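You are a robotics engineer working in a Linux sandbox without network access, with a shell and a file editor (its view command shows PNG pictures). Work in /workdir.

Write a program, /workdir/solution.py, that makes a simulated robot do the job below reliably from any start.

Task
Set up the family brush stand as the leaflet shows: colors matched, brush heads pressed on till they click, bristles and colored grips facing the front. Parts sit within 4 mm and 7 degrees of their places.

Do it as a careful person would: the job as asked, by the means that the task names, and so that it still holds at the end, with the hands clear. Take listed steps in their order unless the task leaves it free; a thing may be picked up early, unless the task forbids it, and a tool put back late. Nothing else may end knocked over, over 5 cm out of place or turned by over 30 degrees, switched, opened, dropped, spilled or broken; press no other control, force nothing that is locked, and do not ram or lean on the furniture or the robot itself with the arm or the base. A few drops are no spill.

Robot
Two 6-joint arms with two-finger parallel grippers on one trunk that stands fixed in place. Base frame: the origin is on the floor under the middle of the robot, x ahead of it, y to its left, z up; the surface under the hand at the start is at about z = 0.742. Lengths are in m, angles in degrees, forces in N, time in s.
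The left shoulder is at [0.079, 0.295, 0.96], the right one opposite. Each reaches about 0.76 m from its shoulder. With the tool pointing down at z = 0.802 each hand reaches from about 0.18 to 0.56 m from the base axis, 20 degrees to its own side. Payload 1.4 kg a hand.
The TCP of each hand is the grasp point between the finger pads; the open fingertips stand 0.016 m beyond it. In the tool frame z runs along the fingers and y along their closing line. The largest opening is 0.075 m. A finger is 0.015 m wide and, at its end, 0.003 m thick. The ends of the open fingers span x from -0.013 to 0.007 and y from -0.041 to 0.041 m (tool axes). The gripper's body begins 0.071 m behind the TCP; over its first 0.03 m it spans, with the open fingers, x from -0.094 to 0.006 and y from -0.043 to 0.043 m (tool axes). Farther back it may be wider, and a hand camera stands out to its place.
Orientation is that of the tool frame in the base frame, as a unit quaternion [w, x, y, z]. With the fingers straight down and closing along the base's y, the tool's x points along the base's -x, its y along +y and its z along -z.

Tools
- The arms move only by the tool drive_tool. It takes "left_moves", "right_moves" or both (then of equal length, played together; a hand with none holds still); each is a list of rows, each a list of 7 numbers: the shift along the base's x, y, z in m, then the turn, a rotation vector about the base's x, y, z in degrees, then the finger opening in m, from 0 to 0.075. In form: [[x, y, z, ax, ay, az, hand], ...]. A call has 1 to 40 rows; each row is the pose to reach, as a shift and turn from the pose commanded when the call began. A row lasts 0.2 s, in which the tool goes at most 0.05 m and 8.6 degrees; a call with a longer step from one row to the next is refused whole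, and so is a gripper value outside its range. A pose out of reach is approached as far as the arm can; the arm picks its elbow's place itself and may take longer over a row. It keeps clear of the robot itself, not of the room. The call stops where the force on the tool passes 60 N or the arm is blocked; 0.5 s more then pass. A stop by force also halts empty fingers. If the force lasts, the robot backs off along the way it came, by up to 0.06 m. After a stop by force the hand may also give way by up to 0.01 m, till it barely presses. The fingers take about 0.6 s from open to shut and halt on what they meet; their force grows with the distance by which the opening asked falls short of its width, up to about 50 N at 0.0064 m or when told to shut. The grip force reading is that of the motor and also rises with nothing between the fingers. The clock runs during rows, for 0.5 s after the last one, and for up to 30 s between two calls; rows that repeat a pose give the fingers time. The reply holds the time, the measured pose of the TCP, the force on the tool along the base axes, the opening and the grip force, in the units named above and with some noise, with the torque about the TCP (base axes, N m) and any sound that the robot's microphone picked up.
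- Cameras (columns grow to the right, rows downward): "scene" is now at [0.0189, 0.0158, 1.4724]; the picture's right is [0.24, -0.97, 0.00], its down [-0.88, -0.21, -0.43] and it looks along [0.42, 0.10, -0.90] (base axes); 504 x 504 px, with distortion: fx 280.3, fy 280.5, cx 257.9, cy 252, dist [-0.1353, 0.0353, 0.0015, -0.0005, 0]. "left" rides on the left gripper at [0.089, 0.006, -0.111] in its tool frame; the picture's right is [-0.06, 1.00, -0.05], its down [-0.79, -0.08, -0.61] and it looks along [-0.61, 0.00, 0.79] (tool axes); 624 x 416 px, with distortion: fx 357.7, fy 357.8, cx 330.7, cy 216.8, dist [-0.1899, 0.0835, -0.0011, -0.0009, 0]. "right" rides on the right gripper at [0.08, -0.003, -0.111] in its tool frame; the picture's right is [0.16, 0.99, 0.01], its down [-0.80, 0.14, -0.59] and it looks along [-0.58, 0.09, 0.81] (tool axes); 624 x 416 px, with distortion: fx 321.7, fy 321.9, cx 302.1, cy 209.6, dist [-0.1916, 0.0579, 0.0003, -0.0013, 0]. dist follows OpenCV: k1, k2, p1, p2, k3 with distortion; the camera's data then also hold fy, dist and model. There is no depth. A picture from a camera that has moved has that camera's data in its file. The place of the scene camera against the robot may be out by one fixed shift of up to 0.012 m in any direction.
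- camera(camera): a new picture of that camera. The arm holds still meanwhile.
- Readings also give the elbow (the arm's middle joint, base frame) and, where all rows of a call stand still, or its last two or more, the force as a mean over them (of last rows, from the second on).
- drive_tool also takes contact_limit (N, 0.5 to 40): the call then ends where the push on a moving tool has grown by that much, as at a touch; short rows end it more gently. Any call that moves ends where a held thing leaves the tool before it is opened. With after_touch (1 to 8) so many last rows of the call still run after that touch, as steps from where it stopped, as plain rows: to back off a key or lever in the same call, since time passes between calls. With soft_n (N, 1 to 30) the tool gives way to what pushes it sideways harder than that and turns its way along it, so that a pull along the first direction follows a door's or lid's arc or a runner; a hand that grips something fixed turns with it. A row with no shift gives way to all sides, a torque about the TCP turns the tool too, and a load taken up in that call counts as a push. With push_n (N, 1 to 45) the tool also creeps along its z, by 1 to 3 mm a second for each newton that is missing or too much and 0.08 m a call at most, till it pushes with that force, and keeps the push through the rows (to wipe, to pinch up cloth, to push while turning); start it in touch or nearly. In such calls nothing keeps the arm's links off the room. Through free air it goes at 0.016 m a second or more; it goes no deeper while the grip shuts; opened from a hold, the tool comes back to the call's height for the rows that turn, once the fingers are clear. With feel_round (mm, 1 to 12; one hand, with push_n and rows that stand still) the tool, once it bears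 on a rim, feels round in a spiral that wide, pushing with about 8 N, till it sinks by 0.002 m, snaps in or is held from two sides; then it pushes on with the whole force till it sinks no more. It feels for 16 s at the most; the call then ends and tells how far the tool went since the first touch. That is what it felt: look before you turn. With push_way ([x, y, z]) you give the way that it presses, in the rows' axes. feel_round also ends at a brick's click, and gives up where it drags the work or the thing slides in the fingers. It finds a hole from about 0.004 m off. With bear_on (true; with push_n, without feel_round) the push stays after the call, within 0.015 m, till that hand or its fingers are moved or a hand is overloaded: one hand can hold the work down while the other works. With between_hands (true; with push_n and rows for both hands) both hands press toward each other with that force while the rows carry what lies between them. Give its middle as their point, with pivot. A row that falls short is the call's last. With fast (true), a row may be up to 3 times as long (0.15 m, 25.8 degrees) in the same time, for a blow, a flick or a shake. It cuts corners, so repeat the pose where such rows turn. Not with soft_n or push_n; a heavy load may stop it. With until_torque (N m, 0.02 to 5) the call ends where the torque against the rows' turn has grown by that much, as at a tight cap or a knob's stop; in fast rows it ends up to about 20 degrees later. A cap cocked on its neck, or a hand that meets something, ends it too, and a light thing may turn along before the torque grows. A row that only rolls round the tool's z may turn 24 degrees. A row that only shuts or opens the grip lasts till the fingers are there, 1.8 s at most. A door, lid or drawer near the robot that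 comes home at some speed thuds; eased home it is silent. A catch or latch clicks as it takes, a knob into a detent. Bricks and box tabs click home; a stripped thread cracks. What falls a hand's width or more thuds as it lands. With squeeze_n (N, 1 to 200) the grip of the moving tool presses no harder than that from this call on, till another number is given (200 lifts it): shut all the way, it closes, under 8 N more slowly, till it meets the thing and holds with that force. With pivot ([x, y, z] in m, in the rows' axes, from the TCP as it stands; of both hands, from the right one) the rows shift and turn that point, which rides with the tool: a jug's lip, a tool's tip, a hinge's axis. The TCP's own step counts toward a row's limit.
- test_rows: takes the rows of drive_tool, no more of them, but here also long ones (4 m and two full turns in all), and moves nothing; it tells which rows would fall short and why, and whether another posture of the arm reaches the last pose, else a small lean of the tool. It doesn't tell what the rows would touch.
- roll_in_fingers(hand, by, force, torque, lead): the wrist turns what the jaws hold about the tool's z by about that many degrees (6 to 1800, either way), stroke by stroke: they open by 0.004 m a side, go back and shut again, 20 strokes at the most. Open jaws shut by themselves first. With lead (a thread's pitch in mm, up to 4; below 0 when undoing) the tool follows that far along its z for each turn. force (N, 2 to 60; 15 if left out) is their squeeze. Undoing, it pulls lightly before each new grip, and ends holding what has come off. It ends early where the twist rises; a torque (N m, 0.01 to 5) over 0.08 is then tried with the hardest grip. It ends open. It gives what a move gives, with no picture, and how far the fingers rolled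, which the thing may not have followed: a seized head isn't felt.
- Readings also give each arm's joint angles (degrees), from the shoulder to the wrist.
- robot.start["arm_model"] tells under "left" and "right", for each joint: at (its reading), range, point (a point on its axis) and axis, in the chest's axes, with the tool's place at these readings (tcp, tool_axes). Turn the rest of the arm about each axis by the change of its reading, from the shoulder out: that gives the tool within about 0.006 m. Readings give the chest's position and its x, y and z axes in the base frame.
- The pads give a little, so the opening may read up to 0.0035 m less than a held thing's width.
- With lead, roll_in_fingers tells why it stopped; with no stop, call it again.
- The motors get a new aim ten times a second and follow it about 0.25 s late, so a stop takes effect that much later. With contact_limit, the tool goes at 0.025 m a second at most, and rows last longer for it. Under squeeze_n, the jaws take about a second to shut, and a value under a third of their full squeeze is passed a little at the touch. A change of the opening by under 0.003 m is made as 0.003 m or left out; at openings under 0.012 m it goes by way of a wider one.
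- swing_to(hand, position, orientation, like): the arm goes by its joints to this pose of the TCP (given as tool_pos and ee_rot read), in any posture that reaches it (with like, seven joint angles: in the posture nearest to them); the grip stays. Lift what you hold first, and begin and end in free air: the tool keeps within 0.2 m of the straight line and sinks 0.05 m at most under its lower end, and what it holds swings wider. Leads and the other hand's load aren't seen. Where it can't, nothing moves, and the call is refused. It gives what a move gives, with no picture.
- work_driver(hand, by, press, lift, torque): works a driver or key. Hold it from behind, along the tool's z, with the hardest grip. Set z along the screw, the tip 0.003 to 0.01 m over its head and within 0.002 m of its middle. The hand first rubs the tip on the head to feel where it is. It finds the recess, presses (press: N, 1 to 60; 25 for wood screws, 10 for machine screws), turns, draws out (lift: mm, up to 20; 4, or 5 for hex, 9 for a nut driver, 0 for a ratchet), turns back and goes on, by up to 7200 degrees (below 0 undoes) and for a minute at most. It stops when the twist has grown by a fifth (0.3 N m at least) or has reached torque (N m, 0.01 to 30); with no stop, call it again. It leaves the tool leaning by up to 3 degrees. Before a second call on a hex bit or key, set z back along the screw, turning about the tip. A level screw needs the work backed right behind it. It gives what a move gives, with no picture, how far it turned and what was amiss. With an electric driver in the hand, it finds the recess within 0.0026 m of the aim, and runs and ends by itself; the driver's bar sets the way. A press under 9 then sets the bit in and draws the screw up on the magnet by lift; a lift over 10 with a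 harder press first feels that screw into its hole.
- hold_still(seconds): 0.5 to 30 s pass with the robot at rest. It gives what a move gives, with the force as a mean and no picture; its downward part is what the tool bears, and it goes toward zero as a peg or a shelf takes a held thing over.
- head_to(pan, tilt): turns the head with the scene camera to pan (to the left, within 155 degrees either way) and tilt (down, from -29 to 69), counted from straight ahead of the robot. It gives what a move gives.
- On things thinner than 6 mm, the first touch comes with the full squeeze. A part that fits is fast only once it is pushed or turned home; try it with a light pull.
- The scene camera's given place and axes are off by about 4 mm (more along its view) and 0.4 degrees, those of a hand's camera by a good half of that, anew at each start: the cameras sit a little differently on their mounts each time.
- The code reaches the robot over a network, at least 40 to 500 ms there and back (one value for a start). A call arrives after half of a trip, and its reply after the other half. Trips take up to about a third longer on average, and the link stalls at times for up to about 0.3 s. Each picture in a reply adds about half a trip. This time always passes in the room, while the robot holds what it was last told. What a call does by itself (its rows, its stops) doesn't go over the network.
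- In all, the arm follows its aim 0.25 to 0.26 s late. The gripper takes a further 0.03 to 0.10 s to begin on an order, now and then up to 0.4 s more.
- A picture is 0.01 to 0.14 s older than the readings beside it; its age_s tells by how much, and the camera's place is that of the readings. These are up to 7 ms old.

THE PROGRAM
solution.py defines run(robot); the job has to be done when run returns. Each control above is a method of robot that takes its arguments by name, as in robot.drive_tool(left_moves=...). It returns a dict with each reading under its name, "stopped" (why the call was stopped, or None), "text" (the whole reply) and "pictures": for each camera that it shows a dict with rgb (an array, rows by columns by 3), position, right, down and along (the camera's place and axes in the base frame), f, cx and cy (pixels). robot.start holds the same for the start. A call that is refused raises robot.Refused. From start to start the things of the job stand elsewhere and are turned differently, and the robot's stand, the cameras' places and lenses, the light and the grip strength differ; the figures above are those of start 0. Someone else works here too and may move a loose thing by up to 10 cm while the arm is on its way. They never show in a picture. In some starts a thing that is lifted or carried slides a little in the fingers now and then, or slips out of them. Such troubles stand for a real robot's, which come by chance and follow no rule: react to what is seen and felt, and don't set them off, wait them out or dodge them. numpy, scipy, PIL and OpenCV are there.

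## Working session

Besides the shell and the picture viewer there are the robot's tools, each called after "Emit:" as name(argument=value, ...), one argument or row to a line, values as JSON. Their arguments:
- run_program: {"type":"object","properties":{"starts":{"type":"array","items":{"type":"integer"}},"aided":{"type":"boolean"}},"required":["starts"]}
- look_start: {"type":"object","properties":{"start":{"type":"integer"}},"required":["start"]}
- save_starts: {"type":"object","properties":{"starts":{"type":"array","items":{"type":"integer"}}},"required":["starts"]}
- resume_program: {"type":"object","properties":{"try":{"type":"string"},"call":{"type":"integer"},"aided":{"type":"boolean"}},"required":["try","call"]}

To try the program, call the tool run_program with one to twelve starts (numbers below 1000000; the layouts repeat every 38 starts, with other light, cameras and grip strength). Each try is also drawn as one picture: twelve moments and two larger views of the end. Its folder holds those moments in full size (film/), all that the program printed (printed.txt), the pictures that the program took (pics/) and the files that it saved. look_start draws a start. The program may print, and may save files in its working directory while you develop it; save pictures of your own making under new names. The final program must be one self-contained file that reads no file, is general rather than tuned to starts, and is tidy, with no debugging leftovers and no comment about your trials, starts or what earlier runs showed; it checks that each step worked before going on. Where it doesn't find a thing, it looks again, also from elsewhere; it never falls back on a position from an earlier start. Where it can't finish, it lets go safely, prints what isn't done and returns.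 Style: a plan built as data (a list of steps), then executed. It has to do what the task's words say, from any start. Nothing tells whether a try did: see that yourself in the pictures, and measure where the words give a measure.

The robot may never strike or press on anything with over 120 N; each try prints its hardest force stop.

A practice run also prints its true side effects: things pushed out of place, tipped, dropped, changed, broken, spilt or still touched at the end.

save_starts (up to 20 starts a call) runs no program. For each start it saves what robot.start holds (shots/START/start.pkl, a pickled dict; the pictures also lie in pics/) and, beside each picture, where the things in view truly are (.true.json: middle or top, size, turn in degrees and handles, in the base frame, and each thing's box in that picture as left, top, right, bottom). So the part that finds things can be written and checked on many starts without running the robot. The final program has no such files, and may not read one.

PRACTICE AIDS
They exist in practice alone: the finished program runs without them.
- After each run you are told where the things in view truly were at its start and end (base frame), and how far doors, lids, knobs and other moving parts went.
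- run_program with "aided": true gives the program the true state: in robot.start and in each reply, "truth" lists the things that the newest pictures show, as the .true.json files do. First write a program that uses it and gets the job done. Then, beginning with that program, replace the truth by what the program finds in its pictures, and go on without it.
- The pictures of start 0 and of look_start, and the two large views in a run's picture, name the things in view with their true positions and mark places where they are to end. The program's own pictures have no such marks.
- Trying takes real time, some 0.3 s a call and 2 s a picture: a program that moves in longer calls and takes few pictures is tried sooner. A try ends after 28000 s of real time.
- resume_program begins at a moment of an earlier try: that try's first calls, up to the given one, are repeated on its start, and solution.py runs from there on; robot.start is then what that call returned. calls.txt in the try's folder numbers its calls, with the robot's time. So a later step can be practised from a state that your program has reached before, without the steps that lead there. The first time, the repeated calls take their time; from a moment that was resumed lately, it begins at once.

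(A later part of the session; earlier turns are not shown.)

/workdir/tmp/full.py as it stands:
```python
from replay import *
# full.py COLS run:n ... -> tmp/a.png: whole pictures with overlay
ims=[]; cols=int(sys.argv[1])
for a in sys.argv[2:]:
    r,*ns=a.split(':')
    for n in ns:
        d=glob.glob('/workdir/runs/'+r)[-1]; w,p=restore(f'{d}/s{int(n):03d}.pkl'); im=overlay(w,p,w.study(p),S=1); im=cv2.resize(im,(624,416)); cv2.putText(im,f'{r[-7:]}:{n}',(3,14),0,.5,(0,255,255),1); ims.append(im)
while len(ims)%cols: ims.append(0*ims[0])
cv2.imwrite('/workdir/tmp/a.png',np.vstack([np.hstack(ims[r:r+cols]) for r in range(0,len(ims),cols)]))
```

View /workdir/tmp/a.png

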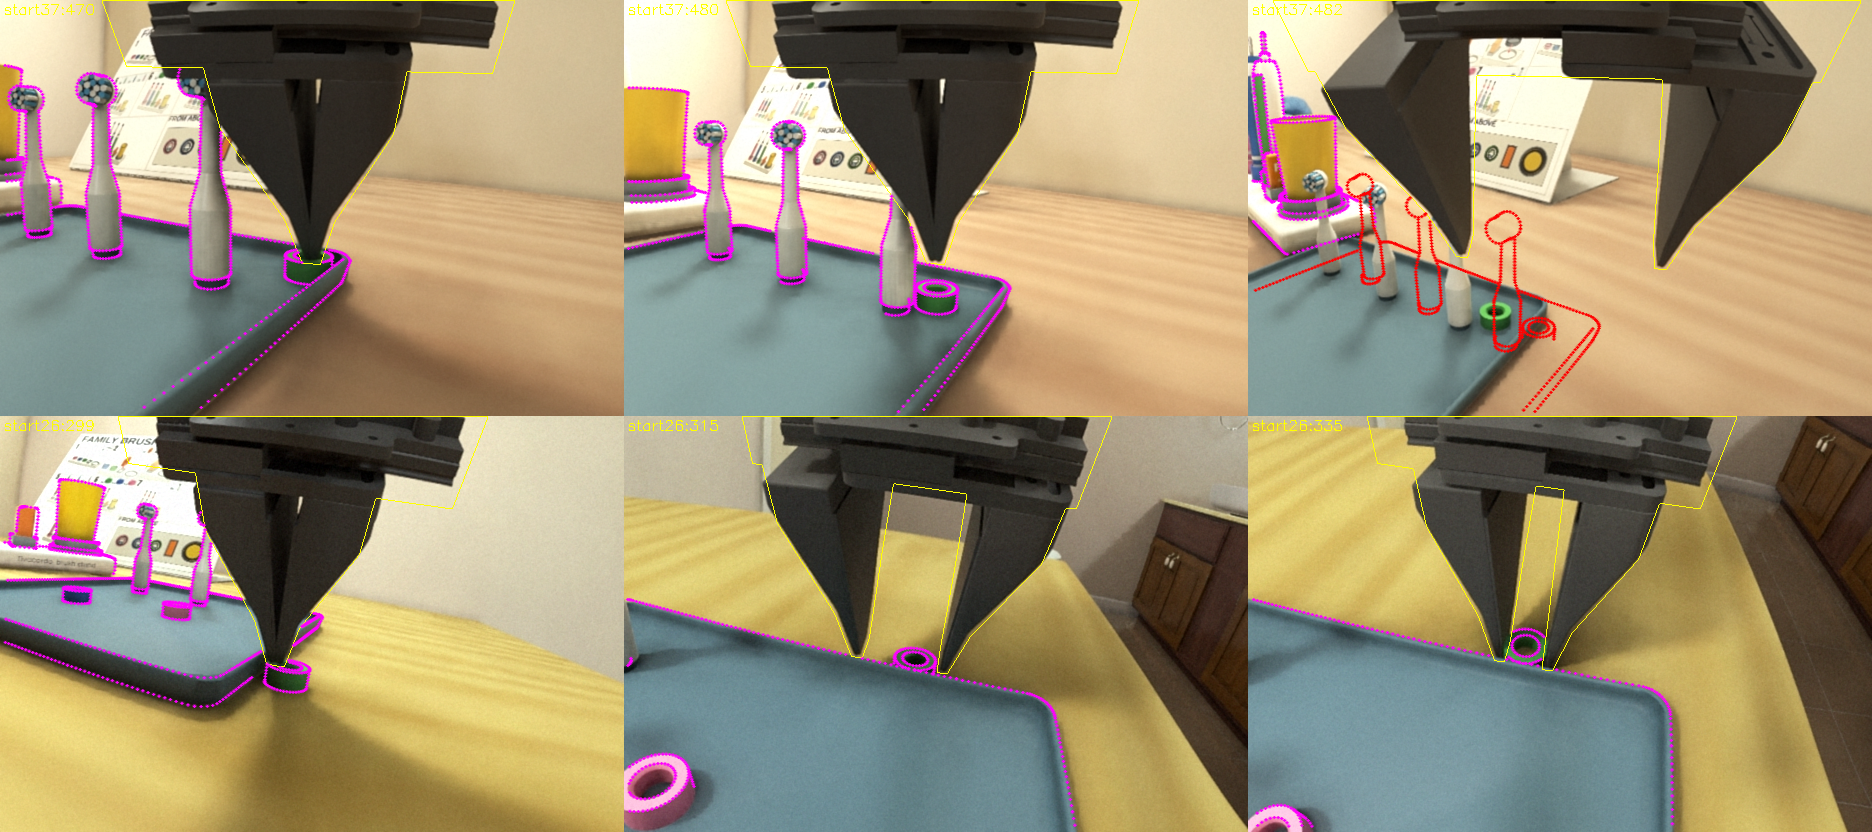

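```bash
cd /workdir/tmp; sed -i '1a import os; os.path.exists("/workdir/tmp/a.png") and os.remove("/workdir/tmp/a.png")' zoom.py full.py; python3 zoom.py 5 280 $(for n in 274 278 281 283 510; do [ -f ../runs/033_start31/s$n.pkl ] && echo 033_start31:$n:pinkring:0,0,4:24; done) && echo ok
```

```text
ok
```

View /workdir/tmp/a.png

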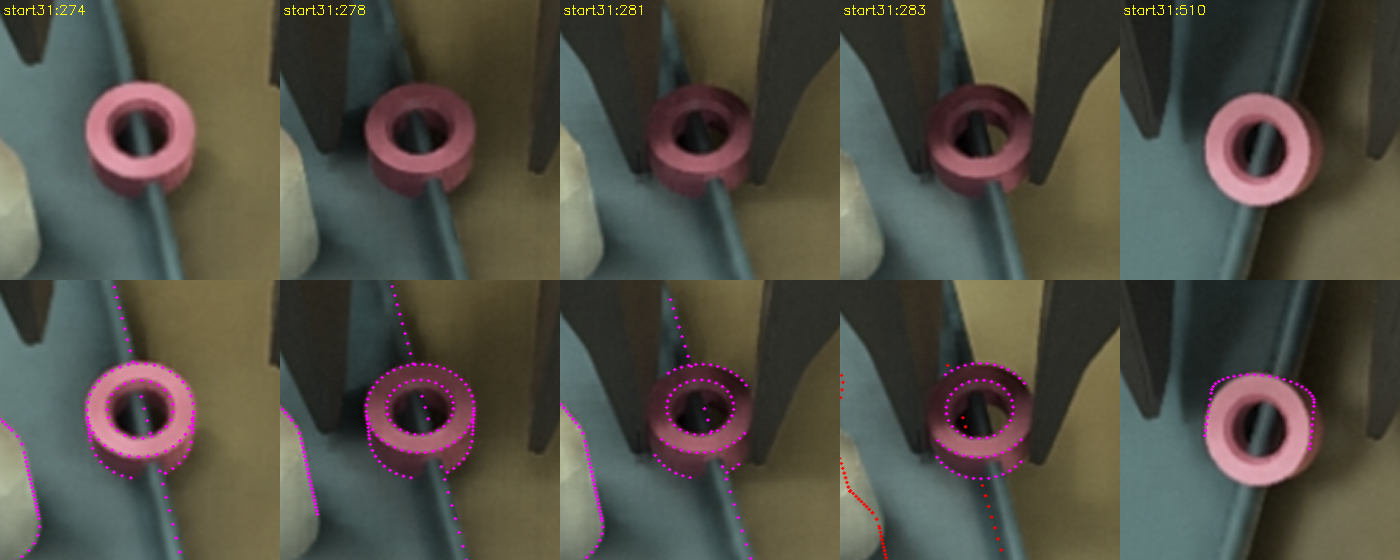

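```bash
cd /workdir; wc src/*.py; ls; ls tmp | head -80
```

```text
   206    995   6926 src/p1_geometry.py
   126    868   7186 src/p2_shapes.py
    83    635   4699 src/p3_parts.py
   182   1333  10416 src/p4_pictures.py
   241   1243  10853 src/p5_filter.py
   201   1151  10278 src/p6_arm.py
   359   2475  20901 src/p7_world.py
   339   2496  19325 src/p8_planning.py
   536   2791  25666 src/p9_skills.py
    31    160   1430 src/pa_plan.py
  2304  14147 117680 total
__pycache__
mk.sh
mkx.sh
pics
runs
shots
solution.py
src
src_v1
src_v2
src_v3
src_v4
start0
tmp
R.pkl
a.png
acc.pkl
b.png
base.py
bd.py
bd2.py
bd3.py
c.png
c1.py
c2.py
calls.py
crop.py
d1.txt
d2.txt
det.py
dev.py
dry.py
e.py
e1.py
e10.py
e11.py
e2.py
e3.py
e4.py
e5.py
e6.py
e7.py
e8.py
e9.py
ed.py
ev.py
f1.txt
f2.2.txt
f2.txt
feas.py
fing.py
fit_cup.png
fit_floss.png
fit_handle.png
fit_head.png
fit_ring.png
fit_saucer.png
fit_tray.png
fitshape.py
fr.py
fr2.py
fr3.py
fr4.py
fr5.py
full.py
hg.py
hk.py
hy.py
kin0.py
lib.py
mont.py
mont0.png
mont1.png
mont2.png
moves.pkl
o1
o2
ov.py
plot.py
poses.pkl
poses2.pkl
replay.py
resid.py
resid2.py
rg.py
seg.sh
shapes0.py
sl.py
sl2.py
sl3.py
sol_026.py
stand.pkl
t1.py
t10.py
```

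```bash
cd /workdir; cat src/p9_skills.py
```

```text
# ---------------------------------------------------------------- looking

HEAD_VIEWS = [(3, 58), (20, 55), (-15, 55), (3, 45), (3, 68)]
# Distance, azimuth (against the line from the shoulder) and pitch of the views for a search.
SEARCH_VIEWS = [(370, 0, 10), (360, 35, 20), (360, -35, 20), (290, 15, 0), (290, -60, 20), (290, 60, 20)]


class Scout:
    """Moves the hands about and finds things with the cameras."""

    def __init__(self, robot):
        self.robot, self.world = robot, World(robot)
        self.arms, self.picture = list(self.world.arms.values()), None
        self.parked = set()

    def look(self, arm):
        self.picture = self.world.shoot(arm.camera)
        return self.world.study(self.picture)

    def go(self, arm, tool, opening):
        """Takes a hand to a pose. Its fingers change their gap at the end of the way that has room for it."""
        goal = arm.solve(tool)
        if joint_margin(goal) < -1.5:
            raise Trouble('the place is out of reach')
        gaps = np.linspace(arm.gap, opening, 5)[:, None]
        room_here, room_there = clearance(self.world, np.array([arm.pose(), tool]), hand_balls(arm), gaps).min(0)
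        if opening != arm.opening and room_here > min(room_there, 15):
            arm.grip(opening)
        arm.follow(route(self.world, arm, goal), 110 if arm.held else 170)
        if opening != arm.opening:
            arm.grip(opening)
        if arm.adrift:
            arm.resume()

    def park(self, arm):
        if arm not in self.parked:
            side = SIDES[arm.side]
            self.go(arm, shift(285, 440 * side, 1025) @ aim(28 * side, 25), arm.opening)
            self.parked.add(arm)

    def clear_hands(self):
        for arm in self.arms:
            self.park(arm)

    def travel(self, arm, tool, opening=None):
        self.park(arm.other)
        self.parked.discard(arm)
        self.go(arm, tool, arm.opening if opening is None else opening)

    def view(self, arm, target, distance, swing, pitch):
        """Looks at a place with one hand's camera. Returns the matches, or None if there is no such view."""
        azimuth = heading(target - shoulder(arm.side)) + swing + RANDOM.uniform(-8, 8)
        tool = viewpoint(self.world, arm, target, distance, azimuth, pitch)[1]
        if tool is not None:
            with suppress(Trouble):
                self.travel(arm, tool, 75)
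                return self.look(arm)
        return None

    def inspect(self, thing, azimuth=None, pitch=25, distance=190):
        """Looks at a thing from close by, with the hand that has the better view. Tells whether it is there."""
        target, options = thing.middle(), []
        for arm in self.arms:
            way = heading(target - shoulder(arm.side)) + RANDOM.uniform(-40, 40) if azimuth is None else azimuth
            shortfall, tool = viewpoint(self.world, arm, target, distance + thing.radius, way, pitch)
            options.append((shortfall + (arm in self.parked), arm, tool))
        _, arm, tool = min(options, key=lambda option: option[0])
        if tool is None:
            raise Trouble(f'there is no view of the {thing.name}')
        self.travel(arm, tool, 75)
        match = self.look(arm).get(thing)
        return bool(match and match.good)

    def overlook(self, things):
        """Looks for large things with the scene camera."""
        self.clear_hands()
        for pan, dip in HEAD_VIEWS:
            self.robot.head_to(pan=pan, tilt=dip)
            picture = self.world.shoot(self.world.overview)
            self.world.study(picture)
            for thing in things:
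                if not thing.known:
                    self.world.find(picture, thing, np.array([700 if thing.kind == 'leaflet' else 440, 70]),
                                    480 if thing.kind == 'tray' else 280)
            if all(thing.known for thing in things):
                return

    def spot(self, things, centre, radius):
        """Looks for the things in the last picture, and drops finds that it does not bear out."""
        for thing in things:
            if thing.known and not thing.holder and thing.missed >= np.clip(thing.seen, 1, 2):
                thing.known = False
            if not thing.known:
                self.world.find(self.picture, thing, centre, radius)

    def search(self, things, centre, radius, views=SEARCH_VIEWS):
        """Looks at a place from several sides, till each of the missing things has been seen there a few times."""
        centre, missing = np.r_[centre[:2], self.world.table() + 10], [thing for thing in things if not thing.known]
        arm = min(self.arms, key=lambda arm: norm(centre - shoulder(arm.side)))
        for view in views:
            if all(thing.known and thing.seen > 2 for thing in missing):
                break
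            if self.view(arm, centre, *view) is not None:
                self.spot(missing, centre, radius)
        for thing in missing:
            if thing.known and thing.seen < 2:
                thing.known = self.recognise(thing)

    def search_everywhere(self, things):
        for centre in zip(*grid([340, 530], [30, -200, 260, -420, 480])):
            self.search(things, np.array(centre), 200, SEARCH_VIEWS[1:4])
        for thing in things:
            if not thing.known:
                raise Trouble(f'the {thing.name} is nowhere to be seen')

    def survey(self):
        """Finds all the things of the job."""
        world = self.world
        for kind in ('leaflet', 'stand', 'tray', 'tray', 'cup', 'floss', 'saucer', 'head', 'head', 'head'):
            world.add(kind)
        for colour in COLOURS:
            world.add('handle', colour)
            world.add('ring', colour)
        self.overlook(world.named('leaflet', 'stand', 'tray'))
        stand = world.named('stand')[0]
        for arm, kinds in zip(self.arms, (('cup', 'floss', 'handle'), ('saucer', 'ring', 'head'))):
            if stand.known:
                self.view(arm, stand.place(), 370, 20, 25)
            trays = [tray for tray in world.named('tray') if tray.known]
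            for tray in sorted(trays, key=lambda tray: -SIDES[arm.side] * tray.place()[1]):
                self.search(world.named(*kinds), tray.place(), 220)
        self.search_everywhere([thing for thing in world.things if thing.kind not in SCENERY])
        for tray in trays:
            world.furnish(tray, min(world.named('handle', 'head'), key=lambda t: norm(t.place() - tray.place())).kind)

    def recognise(self, thing):
        """Tells whether the thing is at or near the place where it should be."""
        for distance, leeway in ((190, 0), (240, 3), (170, 5)):
            thing.loosen([leeway] * 6 if thing.radius < 50 else [leeway, leeway, 0, 0, 0, leeway / 2])
            if self.inspect(thing, distance=distance):
                thing.missed = 0
                return True
        return False

    def verify(self, thing):
        """Looks whether a thing and what bears it are still there. What is not, counts as lost."""
        if thing.seated():
            self.verify(thing.holder)
        for tray in self.world.named('tray'):
            if tray.known and norm(tray.place() - thing.place()) < tray.radius + 20:
                tray.loosen([10, 10, 0, 0, 0, 3])
        if thing.located() and not self.recognise(thing):
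            thing.pass_to(None)
            thing.known = False

    def relocate(self):
        """Finds the things again that are no longer where they were seen."""
        for thing in self.world.things:
            if thing.located() and thing.missed > 2 and thing.kind not in SCENERY:
                self.verify(thing)
        for thing in self.world.things:
            if not thing.known and thing.kind not in SCENERY:
                self.search([thing], thing.place(), MOVED_BY + thing.height)
                if not thing.known and thing.kind == 'stand':
                    self.overlook([thing])
                self.search_everywhere([thing])

    def read_turn(self, thing):
        """Looks at a handle's grip or a head's bristles till it is clear which way they face."""
        pitch, distance, wanted = (35, 180, 1) if thing.kind == 'handle' else (10, 150, 2)
        thing.readings = 0
        for count, swing in enumerate((25, -25, 60, -60, 0, 100, -100)):
            self.inspect(thing, yaw(thing.pose()) + 90 + swing, pitch, distance)
            if thing.kind == 'head' and not thing.seated() and not (count and thing.readings):
                self.world.read_bristles(self.picture, thing)
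            if thing.missed > 1 and not thing.seated():
                thing.known = False
                raise Trouble(f'the {thing.name} is not where it was')
            if thing.readings >= wanted and thing.doubt() < 1.5:
                return


# ---------------------------------------------------------------- handling

FIT_LENGTH = 14     # a head has to be pressed over the last part of its way
PRESS_FORCES = (17, 24, 31, 38, 45, 52)
TURN_SLACK = 3.5
# Where to try to put a thing in, along and across the line of sight.
TRIALS = [(0, 0), (0, 0), (2, 0), (-2, 0), (0, 2), (0, -2), (4, 0), (-4, 0)]


class Seat:
    """A place for a thing, given against the thing that bears it, or a spot to stand it on."""

    def __init__(self, bearer, offset):
        self.bearer, self.offset = bearer, offset

    def pose(self):
        if not self.bearer:
            return self.offset
        to_front = turn(2, -yaw(self.bearer.local()) if self.bearer.seated() else 0)
        return self.bearer.pose() @ to_front @ self.offset

    def height(self, thing):
        return thing.place()[2] - self.pose()[2, 3]

    def holds(self, thing):
        off = inverse(self.pose()) @ thing.pose()
        return norm(off[:2, 3]) < 3 and abs(off[2, 3]) < 2.6 and tilt(off) < 4

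    def guides(self, thing):
        """Whether the thing is far enough in to stay there if it is let go."""
        off = inverse(self.pose()) @ thing.pose()
        return norm(off[:2, 3]) < 6 and -10 < off[2, 3] < HOLDS[thing.kind].depth - 3 and tilt(off) < 15

    def turn_left(self, thing):
        """The turn that would make the thing face the front."""
        return wrap(yaw(self.pose()) - yaw(thing.pose()), SYMMETRY[thing.kind]) if thing.kind in SYMMETRY else 0


class Worker(Scout):
    """Picks things up and puts them in their places."""

    def __init__(self, robot):
        super().__init__(robot)
        self.seats, self.goal, self.last_grasp, self.taken_from = {}, None, None, None

    def confirm(self, arm, thing, frame):
        """Checks that the thing is still at the pose that the grasp was planned for."""
        doubt = thing.doubt()
        match = self.look(arm).get(thing)
        change = difference(thing.pose(), frame)
        if match and match.share > 0.3 and not match.good and match.quality < 0.6 or norm(change[:3]) > 12:
            thing.missed += 3
            raise Trouble(f'the {thing.name} is not where it was')
        if norm(change[3:]) > 15 or thing.doubt() > doubt + 5:
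            raise Trouble(f'the {thing.name} may have turned')

    def reach(self, thing, grasp):
        """Brings the fingers to the thing, going by the pictures."""
        arm, frame = grasp.arm, thing.pose()
        self.travel(arm, frame @ grasp.tool @ shift(z=-grasp.back), grasp.opening)
        for back in (0.4 * grasp.back, 2):
            self.confirm(arm, thing, frame)
            self.last_grasp, self.taken_from = grasp, thing.pose()
            arm.glide(thing.pose() @ grasp.tool @ shift(z=-back), 30)
        self.look(arm)
        arm.settle(thing.pose() @ grasp.tool, [1.3, 1.3, 1.2, 3, 3, 4], tries=6)
        if norm(difference(thing.pose() @ grasp.tool, arm.pose()) / [5, 5, 4.5, 10, 10, 15]) > 1:
            raise Trouble(f'the fingers do not get to the {thing.name}')

    def grasp(self, thing, grasp):
        arm = grasp.arm
        self.reach(thing, grasp)
        arm.grip(0, HOLDS[thing.kind].squeeze)
        if abs(arm.gap - grasp.width) > 4.5:
            thing.missed += 3
            raise Trouble(f'the fingers missed the {thing.name}')
        thing.loosen([0.8, 0.8, 0.4, 1.2, 1.2, 1] if upright(thing.pose()) else [2, 2, 1, 3, 3, 3])
        self.taken_from = thing.pose()
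        thing.pass_to(arm)
        self.centre_in_fingers(thing)
        self.look(arm)

    def centre_in_fingers(self, thing):
        """Tells the filter that the thing's axis lies midway between the pads."""
        state, local = self.world.state, thing.local()
        state.loosen(thing.slots, [0, 2, 0, 0, 0, 0])
        level = (PADS - local[:3, 3]) @ local[:3, 2]
        arms = np.outer([level - 15, level + 15], local[:3, 2])
        rows = state.pick(thing.slots, np.array([lever(arm)[1] for arm in arms]))
        state.tell(rows, -local[1, 3] - arms[:, 1], [0.3, 0.3])

    def still_held(self):
        return self.last_grasp.arm.gap > 0.6 * self.last_grasp.width

    def watch(self, thing):
        """Checks that the thing is still in the fingers and looks how it sits there."""
        if not self.still_held():
            raise Trouble(f'the {thing.name} has slipped out of the fingers')
        self.look(thing.holder)

    def release(self):
        grasp, self.last_grasp = self.last_grasp, None
        arm, thing = grasp.arm, grasp.arm.held
        arm.relax()
        if thing:
            thing.pass_to(None)
            thing.loosen([1, 1, 1.5, 1.5, 1.5, 1])
        arm.grip(grasp.opening)
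        arm.back_off(grasp.back)
        match = self.look(arm).get(thing)
        if thing and not (match and match.good):
            thing.missed += 3

    def bring(self, thing, frame, speed=30, force=0.0):
        thing.holder.glide(frame @ inverse(thing.local()), speed, force)

    def line_up(self, thing, seat, offset, tolerance):
        """Holds the thing at an offset from its seat, going by the pictures."""
        limits = [tolerance, tolerance, 1.6, 2.5, 2.5, 1.6 if thing.kind in SYMMETRY else 6]
        for _ in range(3):
            self.watch(thing)
            goal = pose(offset) @ seat.pose()
            if norm(difference(goal, thing.pose()) / limits) < 1.2:
                break
            thing.holder.settle(goal, limits, thing.local(), 8)

    def sink(self, thing, seat, height, leeway, forces):
        """Lowers the thing straight down to a height over its seat, and tells whether it got there."""
        for force in forces:
            self.bring(thing, shift(z=height - seat.height(thing)) @ thing.pose() if height else seat.pose(), 12, force)
            if seat.height(thing) < height + leeway + 1:
                self.watch(thing)
            if seat.height(thing) < height + leeway:
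                return True
        return False

    def insert(self, thing, seat):
        """Brings the held thing into its seat; a head only as far as it goes without pressing."""
        arm, depth = thing.holder, HOLDS[thing.kind].depth
        place = seat.bearer.place()
        self.travel(arm, shift(z=depth + HOVER) @ seat.pose() @ inverse(thing.local()))
        self.watch(thing)
        along, start = unit((thing.place() - arm.camera.pose()[:3, 3]) * [1, 1, 0]), depth
        for count, (ahead, aside) in enumerate(TRIALS):
            offset = ahead * along + aside * np.cross(UP, along) + (start + 3) * UP
            self.bring(thing, pose(offset) @ seat.pose())
            self.line_up(thing, seat, offset, 0.6)
            if seat.bearer.missed > 1 or norm(seat.bearer.place() - place) > 15:
                seat.bearer.missed += 3
                raise Trouble(f'the {seat.bearer.name} is not where it was')
            entered = depth < 7 or start < depth - 7 or self.sink(thing, seat, depth - 7, 4, (0.3, 3))
            if entered and (thing.kind == 'head' or self.sink(thing, seat, 0, 2.8, (2, 5)) or count > 1):
                return
            start = seat.height(thing) if entered else depth
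        raise Trouble(f'the {thing.name} does not go in')

    def press(self, head, seat):
        """Presses a head onto its shaft, harder each time, till it clicks."""
        arm, clicks = head.holder, head.holder.clicks
        arm.grip(0, 200)
        for peak in PRESS_FORCES:
            forces = np.r_[np.arange(3, peak, 3), peak, peak, np.arange(peak - 5, 1, -5), 1, 0, 0]
            heights = np.interp(np.maximum.accumulate(forces), [3, 14], [FIT_LENGTH - 2, 1.5])
            heights = np.minimum(heights, max(seat.height(head), 0))
            with suppress(Trouble):     # the arm stalls when the head is home
                arm.bear(shift(z=heights) @ seat.pose() @ inverse(head.local()), forces)
            self.watch(head)
            if arm.clicks > clicks:
                return
            if not seat.guides(head):
                break
        if abs(seat.height(head)) > 1:
            raise Trouble('the head does not click')

    def stand_on(self, thing, spot):
        """Stands the held thing on a free spot."""
        seat = Seat(None, spot)
        self.travel(thing.holder, shift(z=LIFT) @ spot @ inverse(thing.local()))
        self.watch(thing)
        self.bring(thing, shift(z=5) @ spot)
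        self.touch_down(thing, seat)

    def touch_down(self, thing, seat):
        self.line_up(thing, seat, 2.5 * UP, 1.2)
        self.sink(thing, seat, -0.5, 2.5, (0.7, 2))
        self.release()
        self.world.rest(thing)

    def twist(self, thing, angle):
        """Turns a thing where it stands, as far toward angle as one grasp allows."""
        grasp, amount = plan_stroke(self.world, thing, angle)
        bearer, start = thing.holder, pose(thing.local()[:3, 3]) @ turn(2, yaw(thing.local()))
        self.grasp(thing, grasp)
        angles = np.linspace(0, amount, int(abs(amount) / 4) + 2)
        for part in np.array_split(angles, int(abs(amount) / 45) + 1):
            frames = shift(z=2.5) @ Seat(bearer, start).pose() @ turn(2, part)
            grasp.arm.follow(grasp.arm.solve(frames @ inverse(thing.local())), 60)
            if part[-1] != amount:
                self.watch(thing)
        self.touch_down(thing, Seat(bearer, start @ turn(2, amount)))

    def draw_out(self, ring):
        """Hooks a ring that lies in a tight place with the shut fingertips, and draws it into the open."""
        hook, way = plan_draw(self.world, ring)
        if hook:
            self.reach(ring, hook)
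            ring.base = pose(way) @ ring.base
            hook.arm.glide(ring.pose() @ hook.tool, 15, 0.5)
            ring.loosen([5, 5, 0.5, 1, 1, 0])
            self.release()
            if not self.inspect(ring):
                ring.missed += 3
                raise Trouble(f'the {ring.name} has not followed the fingers')

    def advance(self, thing, seat):
        """Does one thing that brings a part nearer to sitting in its seat."""
        self.world.rest(thing)
        if not upright(thing.pose()):
            self.inspect(thing)
        elif thing.kind == 'head':
            self.read_turn(thing)
        elif thing.kind == 'ring' and not seat.guides(thing):
            self.draw_out(thing)
        grasp, ending, spot = plan_carry(self.world, thing, seat.pose())
        on_shaft = thing.kind == 'head' and seat.guides(thing)
        if on_shaft and abs(seat.turn_left(thing)) > 10:
            return self.twist(thing, seat.turn_left(thing))
        if on_shaft:
            grasp = plan_stroke(self.world, thing, 1)[0]
        elif thing.kind == 'head' and spot is None and abs(yaw(ending)) > 1:
            return self.twist(thing, -yaw(ending))
        self.grasp(thing, grasp)
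        if not on_shaft:
            self.bring(thing, shift(z=LIFT) @ thing.pose())
            self.watch(thing)
            if spot is not None:
                return self.stand_on(thing, spot @ ending)
            self.insert(thing, Seat(seat.bearer, seat.offset @ ending))
        if thing.kind == 'head':
            self.press(thing, seat)
        seat.bearer.loosen([0.4, 0.4, 0, 0, 0, 1 if seat.bearer.seated() else 0.1])
        self.release()
        if thing.kind == 'head':
            self.fasten(thing, seat)

    def fasten(self, thing, seat):
        """Tells the filter that the thing stands upright in its seat and moves with what bears it."""
        state, play = self.world.state, HOLDS[thing.kind].play
        thing.pass_to(seat.bearer)
        thing.loosen([0.3, 0.3, 0.7, 0.5, 0.5, 0])
        errors = difference(seat.offset @ turn(2, yaw(thing.local())), thing.local())
        state.tell(state.pick(thing.slots[:5]), errors[:5], [play, play, 0.2, 0.12, 0.12])
        self.seats[thing] = seat

    def work_on(self, thing, seat):
        """Does what the part needs next, and tells whether it is finished."""
        if not thing.seated():
            if not seat.holds(thing) and norm(thing.place() - seat.pose()[:3, 3]) < 15:
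                self.inspect(thing)
            if not seat.holds(thing) or thing.kind == 'head' and thing not in self.seats:
                self.advance(thing, seat)
                return False
            self.fasten(thing, seat)
        return thing.kind != 'handle' or self.turn_to_front(thing)

    def turn_to_front(self, handle):
        """Tells whether a handle, and its head if it has one, face the front. If not, it turns them."""
        parts = [handle] + [head for head in self.world.named('head') if head.holder is handle]
        if abs(self.seats[handle].turn_left(handle)) < 20 + 2 * handle.doubt():
            for part in parts:
                self.read_turn(part)
        turns = [self.seats[part].turn_left(part) for part in parts]
        if abs(np.mean(turns)) < TURN_SLACK / 2 or np.abs(turns).max() < TURN_SLACK:
            return True
        self.twist(handle, np.mean(turns))
        return False

    def fit(self, thing, seat):
        """Gets one part into its seat, facing the front. Parts that have left their seats are put back first."""
        part, mishaps = thing, 0
        for _ in range(30):
            try:
                self.recover()
                self.relocate()
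                part, self.goal = next((job for job in self.seats.items() if not job[0].seated()), (thing, seat))
                if self.work_on(part, self.goal) and part is thing:
                    return
            except Trouble:
                mishaps += 1
                if self.last_grasp:
                    part.failures.append(self.taken_from @ self.last_grasp.tool)
                if mishaps > 8:
                    raise
        raise Trouble(f'the {part.name} does not sit right')

    def assemble(self, *parts):
        """Fits parts that are given as (name, name of the bearer, place on the bearer); the farthest comes first."""
        jobs = [(name, Seat(self.world.named(bearer)[0], shift(*place))) for name, bearer, place in parts]
        for name, seat in sorted(jobs, key=lambda job: -job[1].pose()[0, 3]):
            spare = [thing for thing in self.world.named(name) if thing not in self.seats]
            self.fit(min(spare, key=lambda thing: norm(thing.place() - seat.pose()[:3, 3])), seat)

    def check(self, *kinds):
        """Looks at the fitted parts of those kinds once more, and puts right what has shifted."""
        for thing in self.world.named(*kinds):
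            if not self.recognise(thing):
                thing.missed += 3
            self.fit(thing, self.seats[thing])
        for thing in self.world.named(*kinds):
            if abs(self.seats[thing].turn_left(thing)) > 7:
                raise Trouble(f'the {thing.name} does not face the front')

    def count_clicks(self):
        if sum(arm.clicks for arm in self.arms) < len(self.world.named('head')):
            raise Trouble('a head has gone down without a click')

    def put_aside(self, thing):
        """Stands the held thing on the nearest free spot that its hand can reach, or puts it back."""
        arm, world, grasp = thing.holder, self.world, self.last_grasp
        for place in sorted(free_spots(world, thing), key=lambda place: norm(place - thing.place())):
            spots = pose(place) @ turn(2, np.arange(0, 360, 10))
            tools = spots @ inverse(thing.local())
            margin = np.min([joint_margin(arm.solve(shift(z=up) @ tools)) for up in (0, LIFT)], 0)
            merit = np.minimum(margin, clearance(world, shift(z=8) @ tools, hand_balls(arm), grasp.opening))
            if merit.max() > 3:
                self.stand_on(thing, spots[(merit + 0.01 * margin).argmax()])
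                return
        self.stand_on(thing, self.taken_from)

    def recover(self):
        """Gets the hand empty and free after something has gone wrong."""
        if not self.last_grasp:
            return
        thing, seat, lost = self.last_grasp.arm.held, self.goal, not self.still_held()
        if thing and not lost and not seat.guides(thing) and norm(thing.place() - self.taken_from[:3, 3]) > 6:
            thing.holder.rise(LIFT)
            return self.put_aside(thing)
        self.release()
        if thing and lost and norm(thing.place()[:2] - seat.pose()[:2, 3]) < 12:
            home = shift(z=FIT_LENGTH * (thing.kind == 'head')) @ seat.pose()
            thing.put(pose(home[:3, 3]) @ turn(2, yaw(thing.pose())), [3, 3, 5, 2, 2, 10])
            thing.missed = 3
        elif thing and lost:
            thing.known = False

    def give_up(self):
        """Lets go safely and takes the hands away."""
        for action in (self.recover, self.clear_hands):
            try:
                action()
            except (Trouble, self.robot.Refused) as trouble:
                print(f'The hands may not be clear, because {trouble}.')
```

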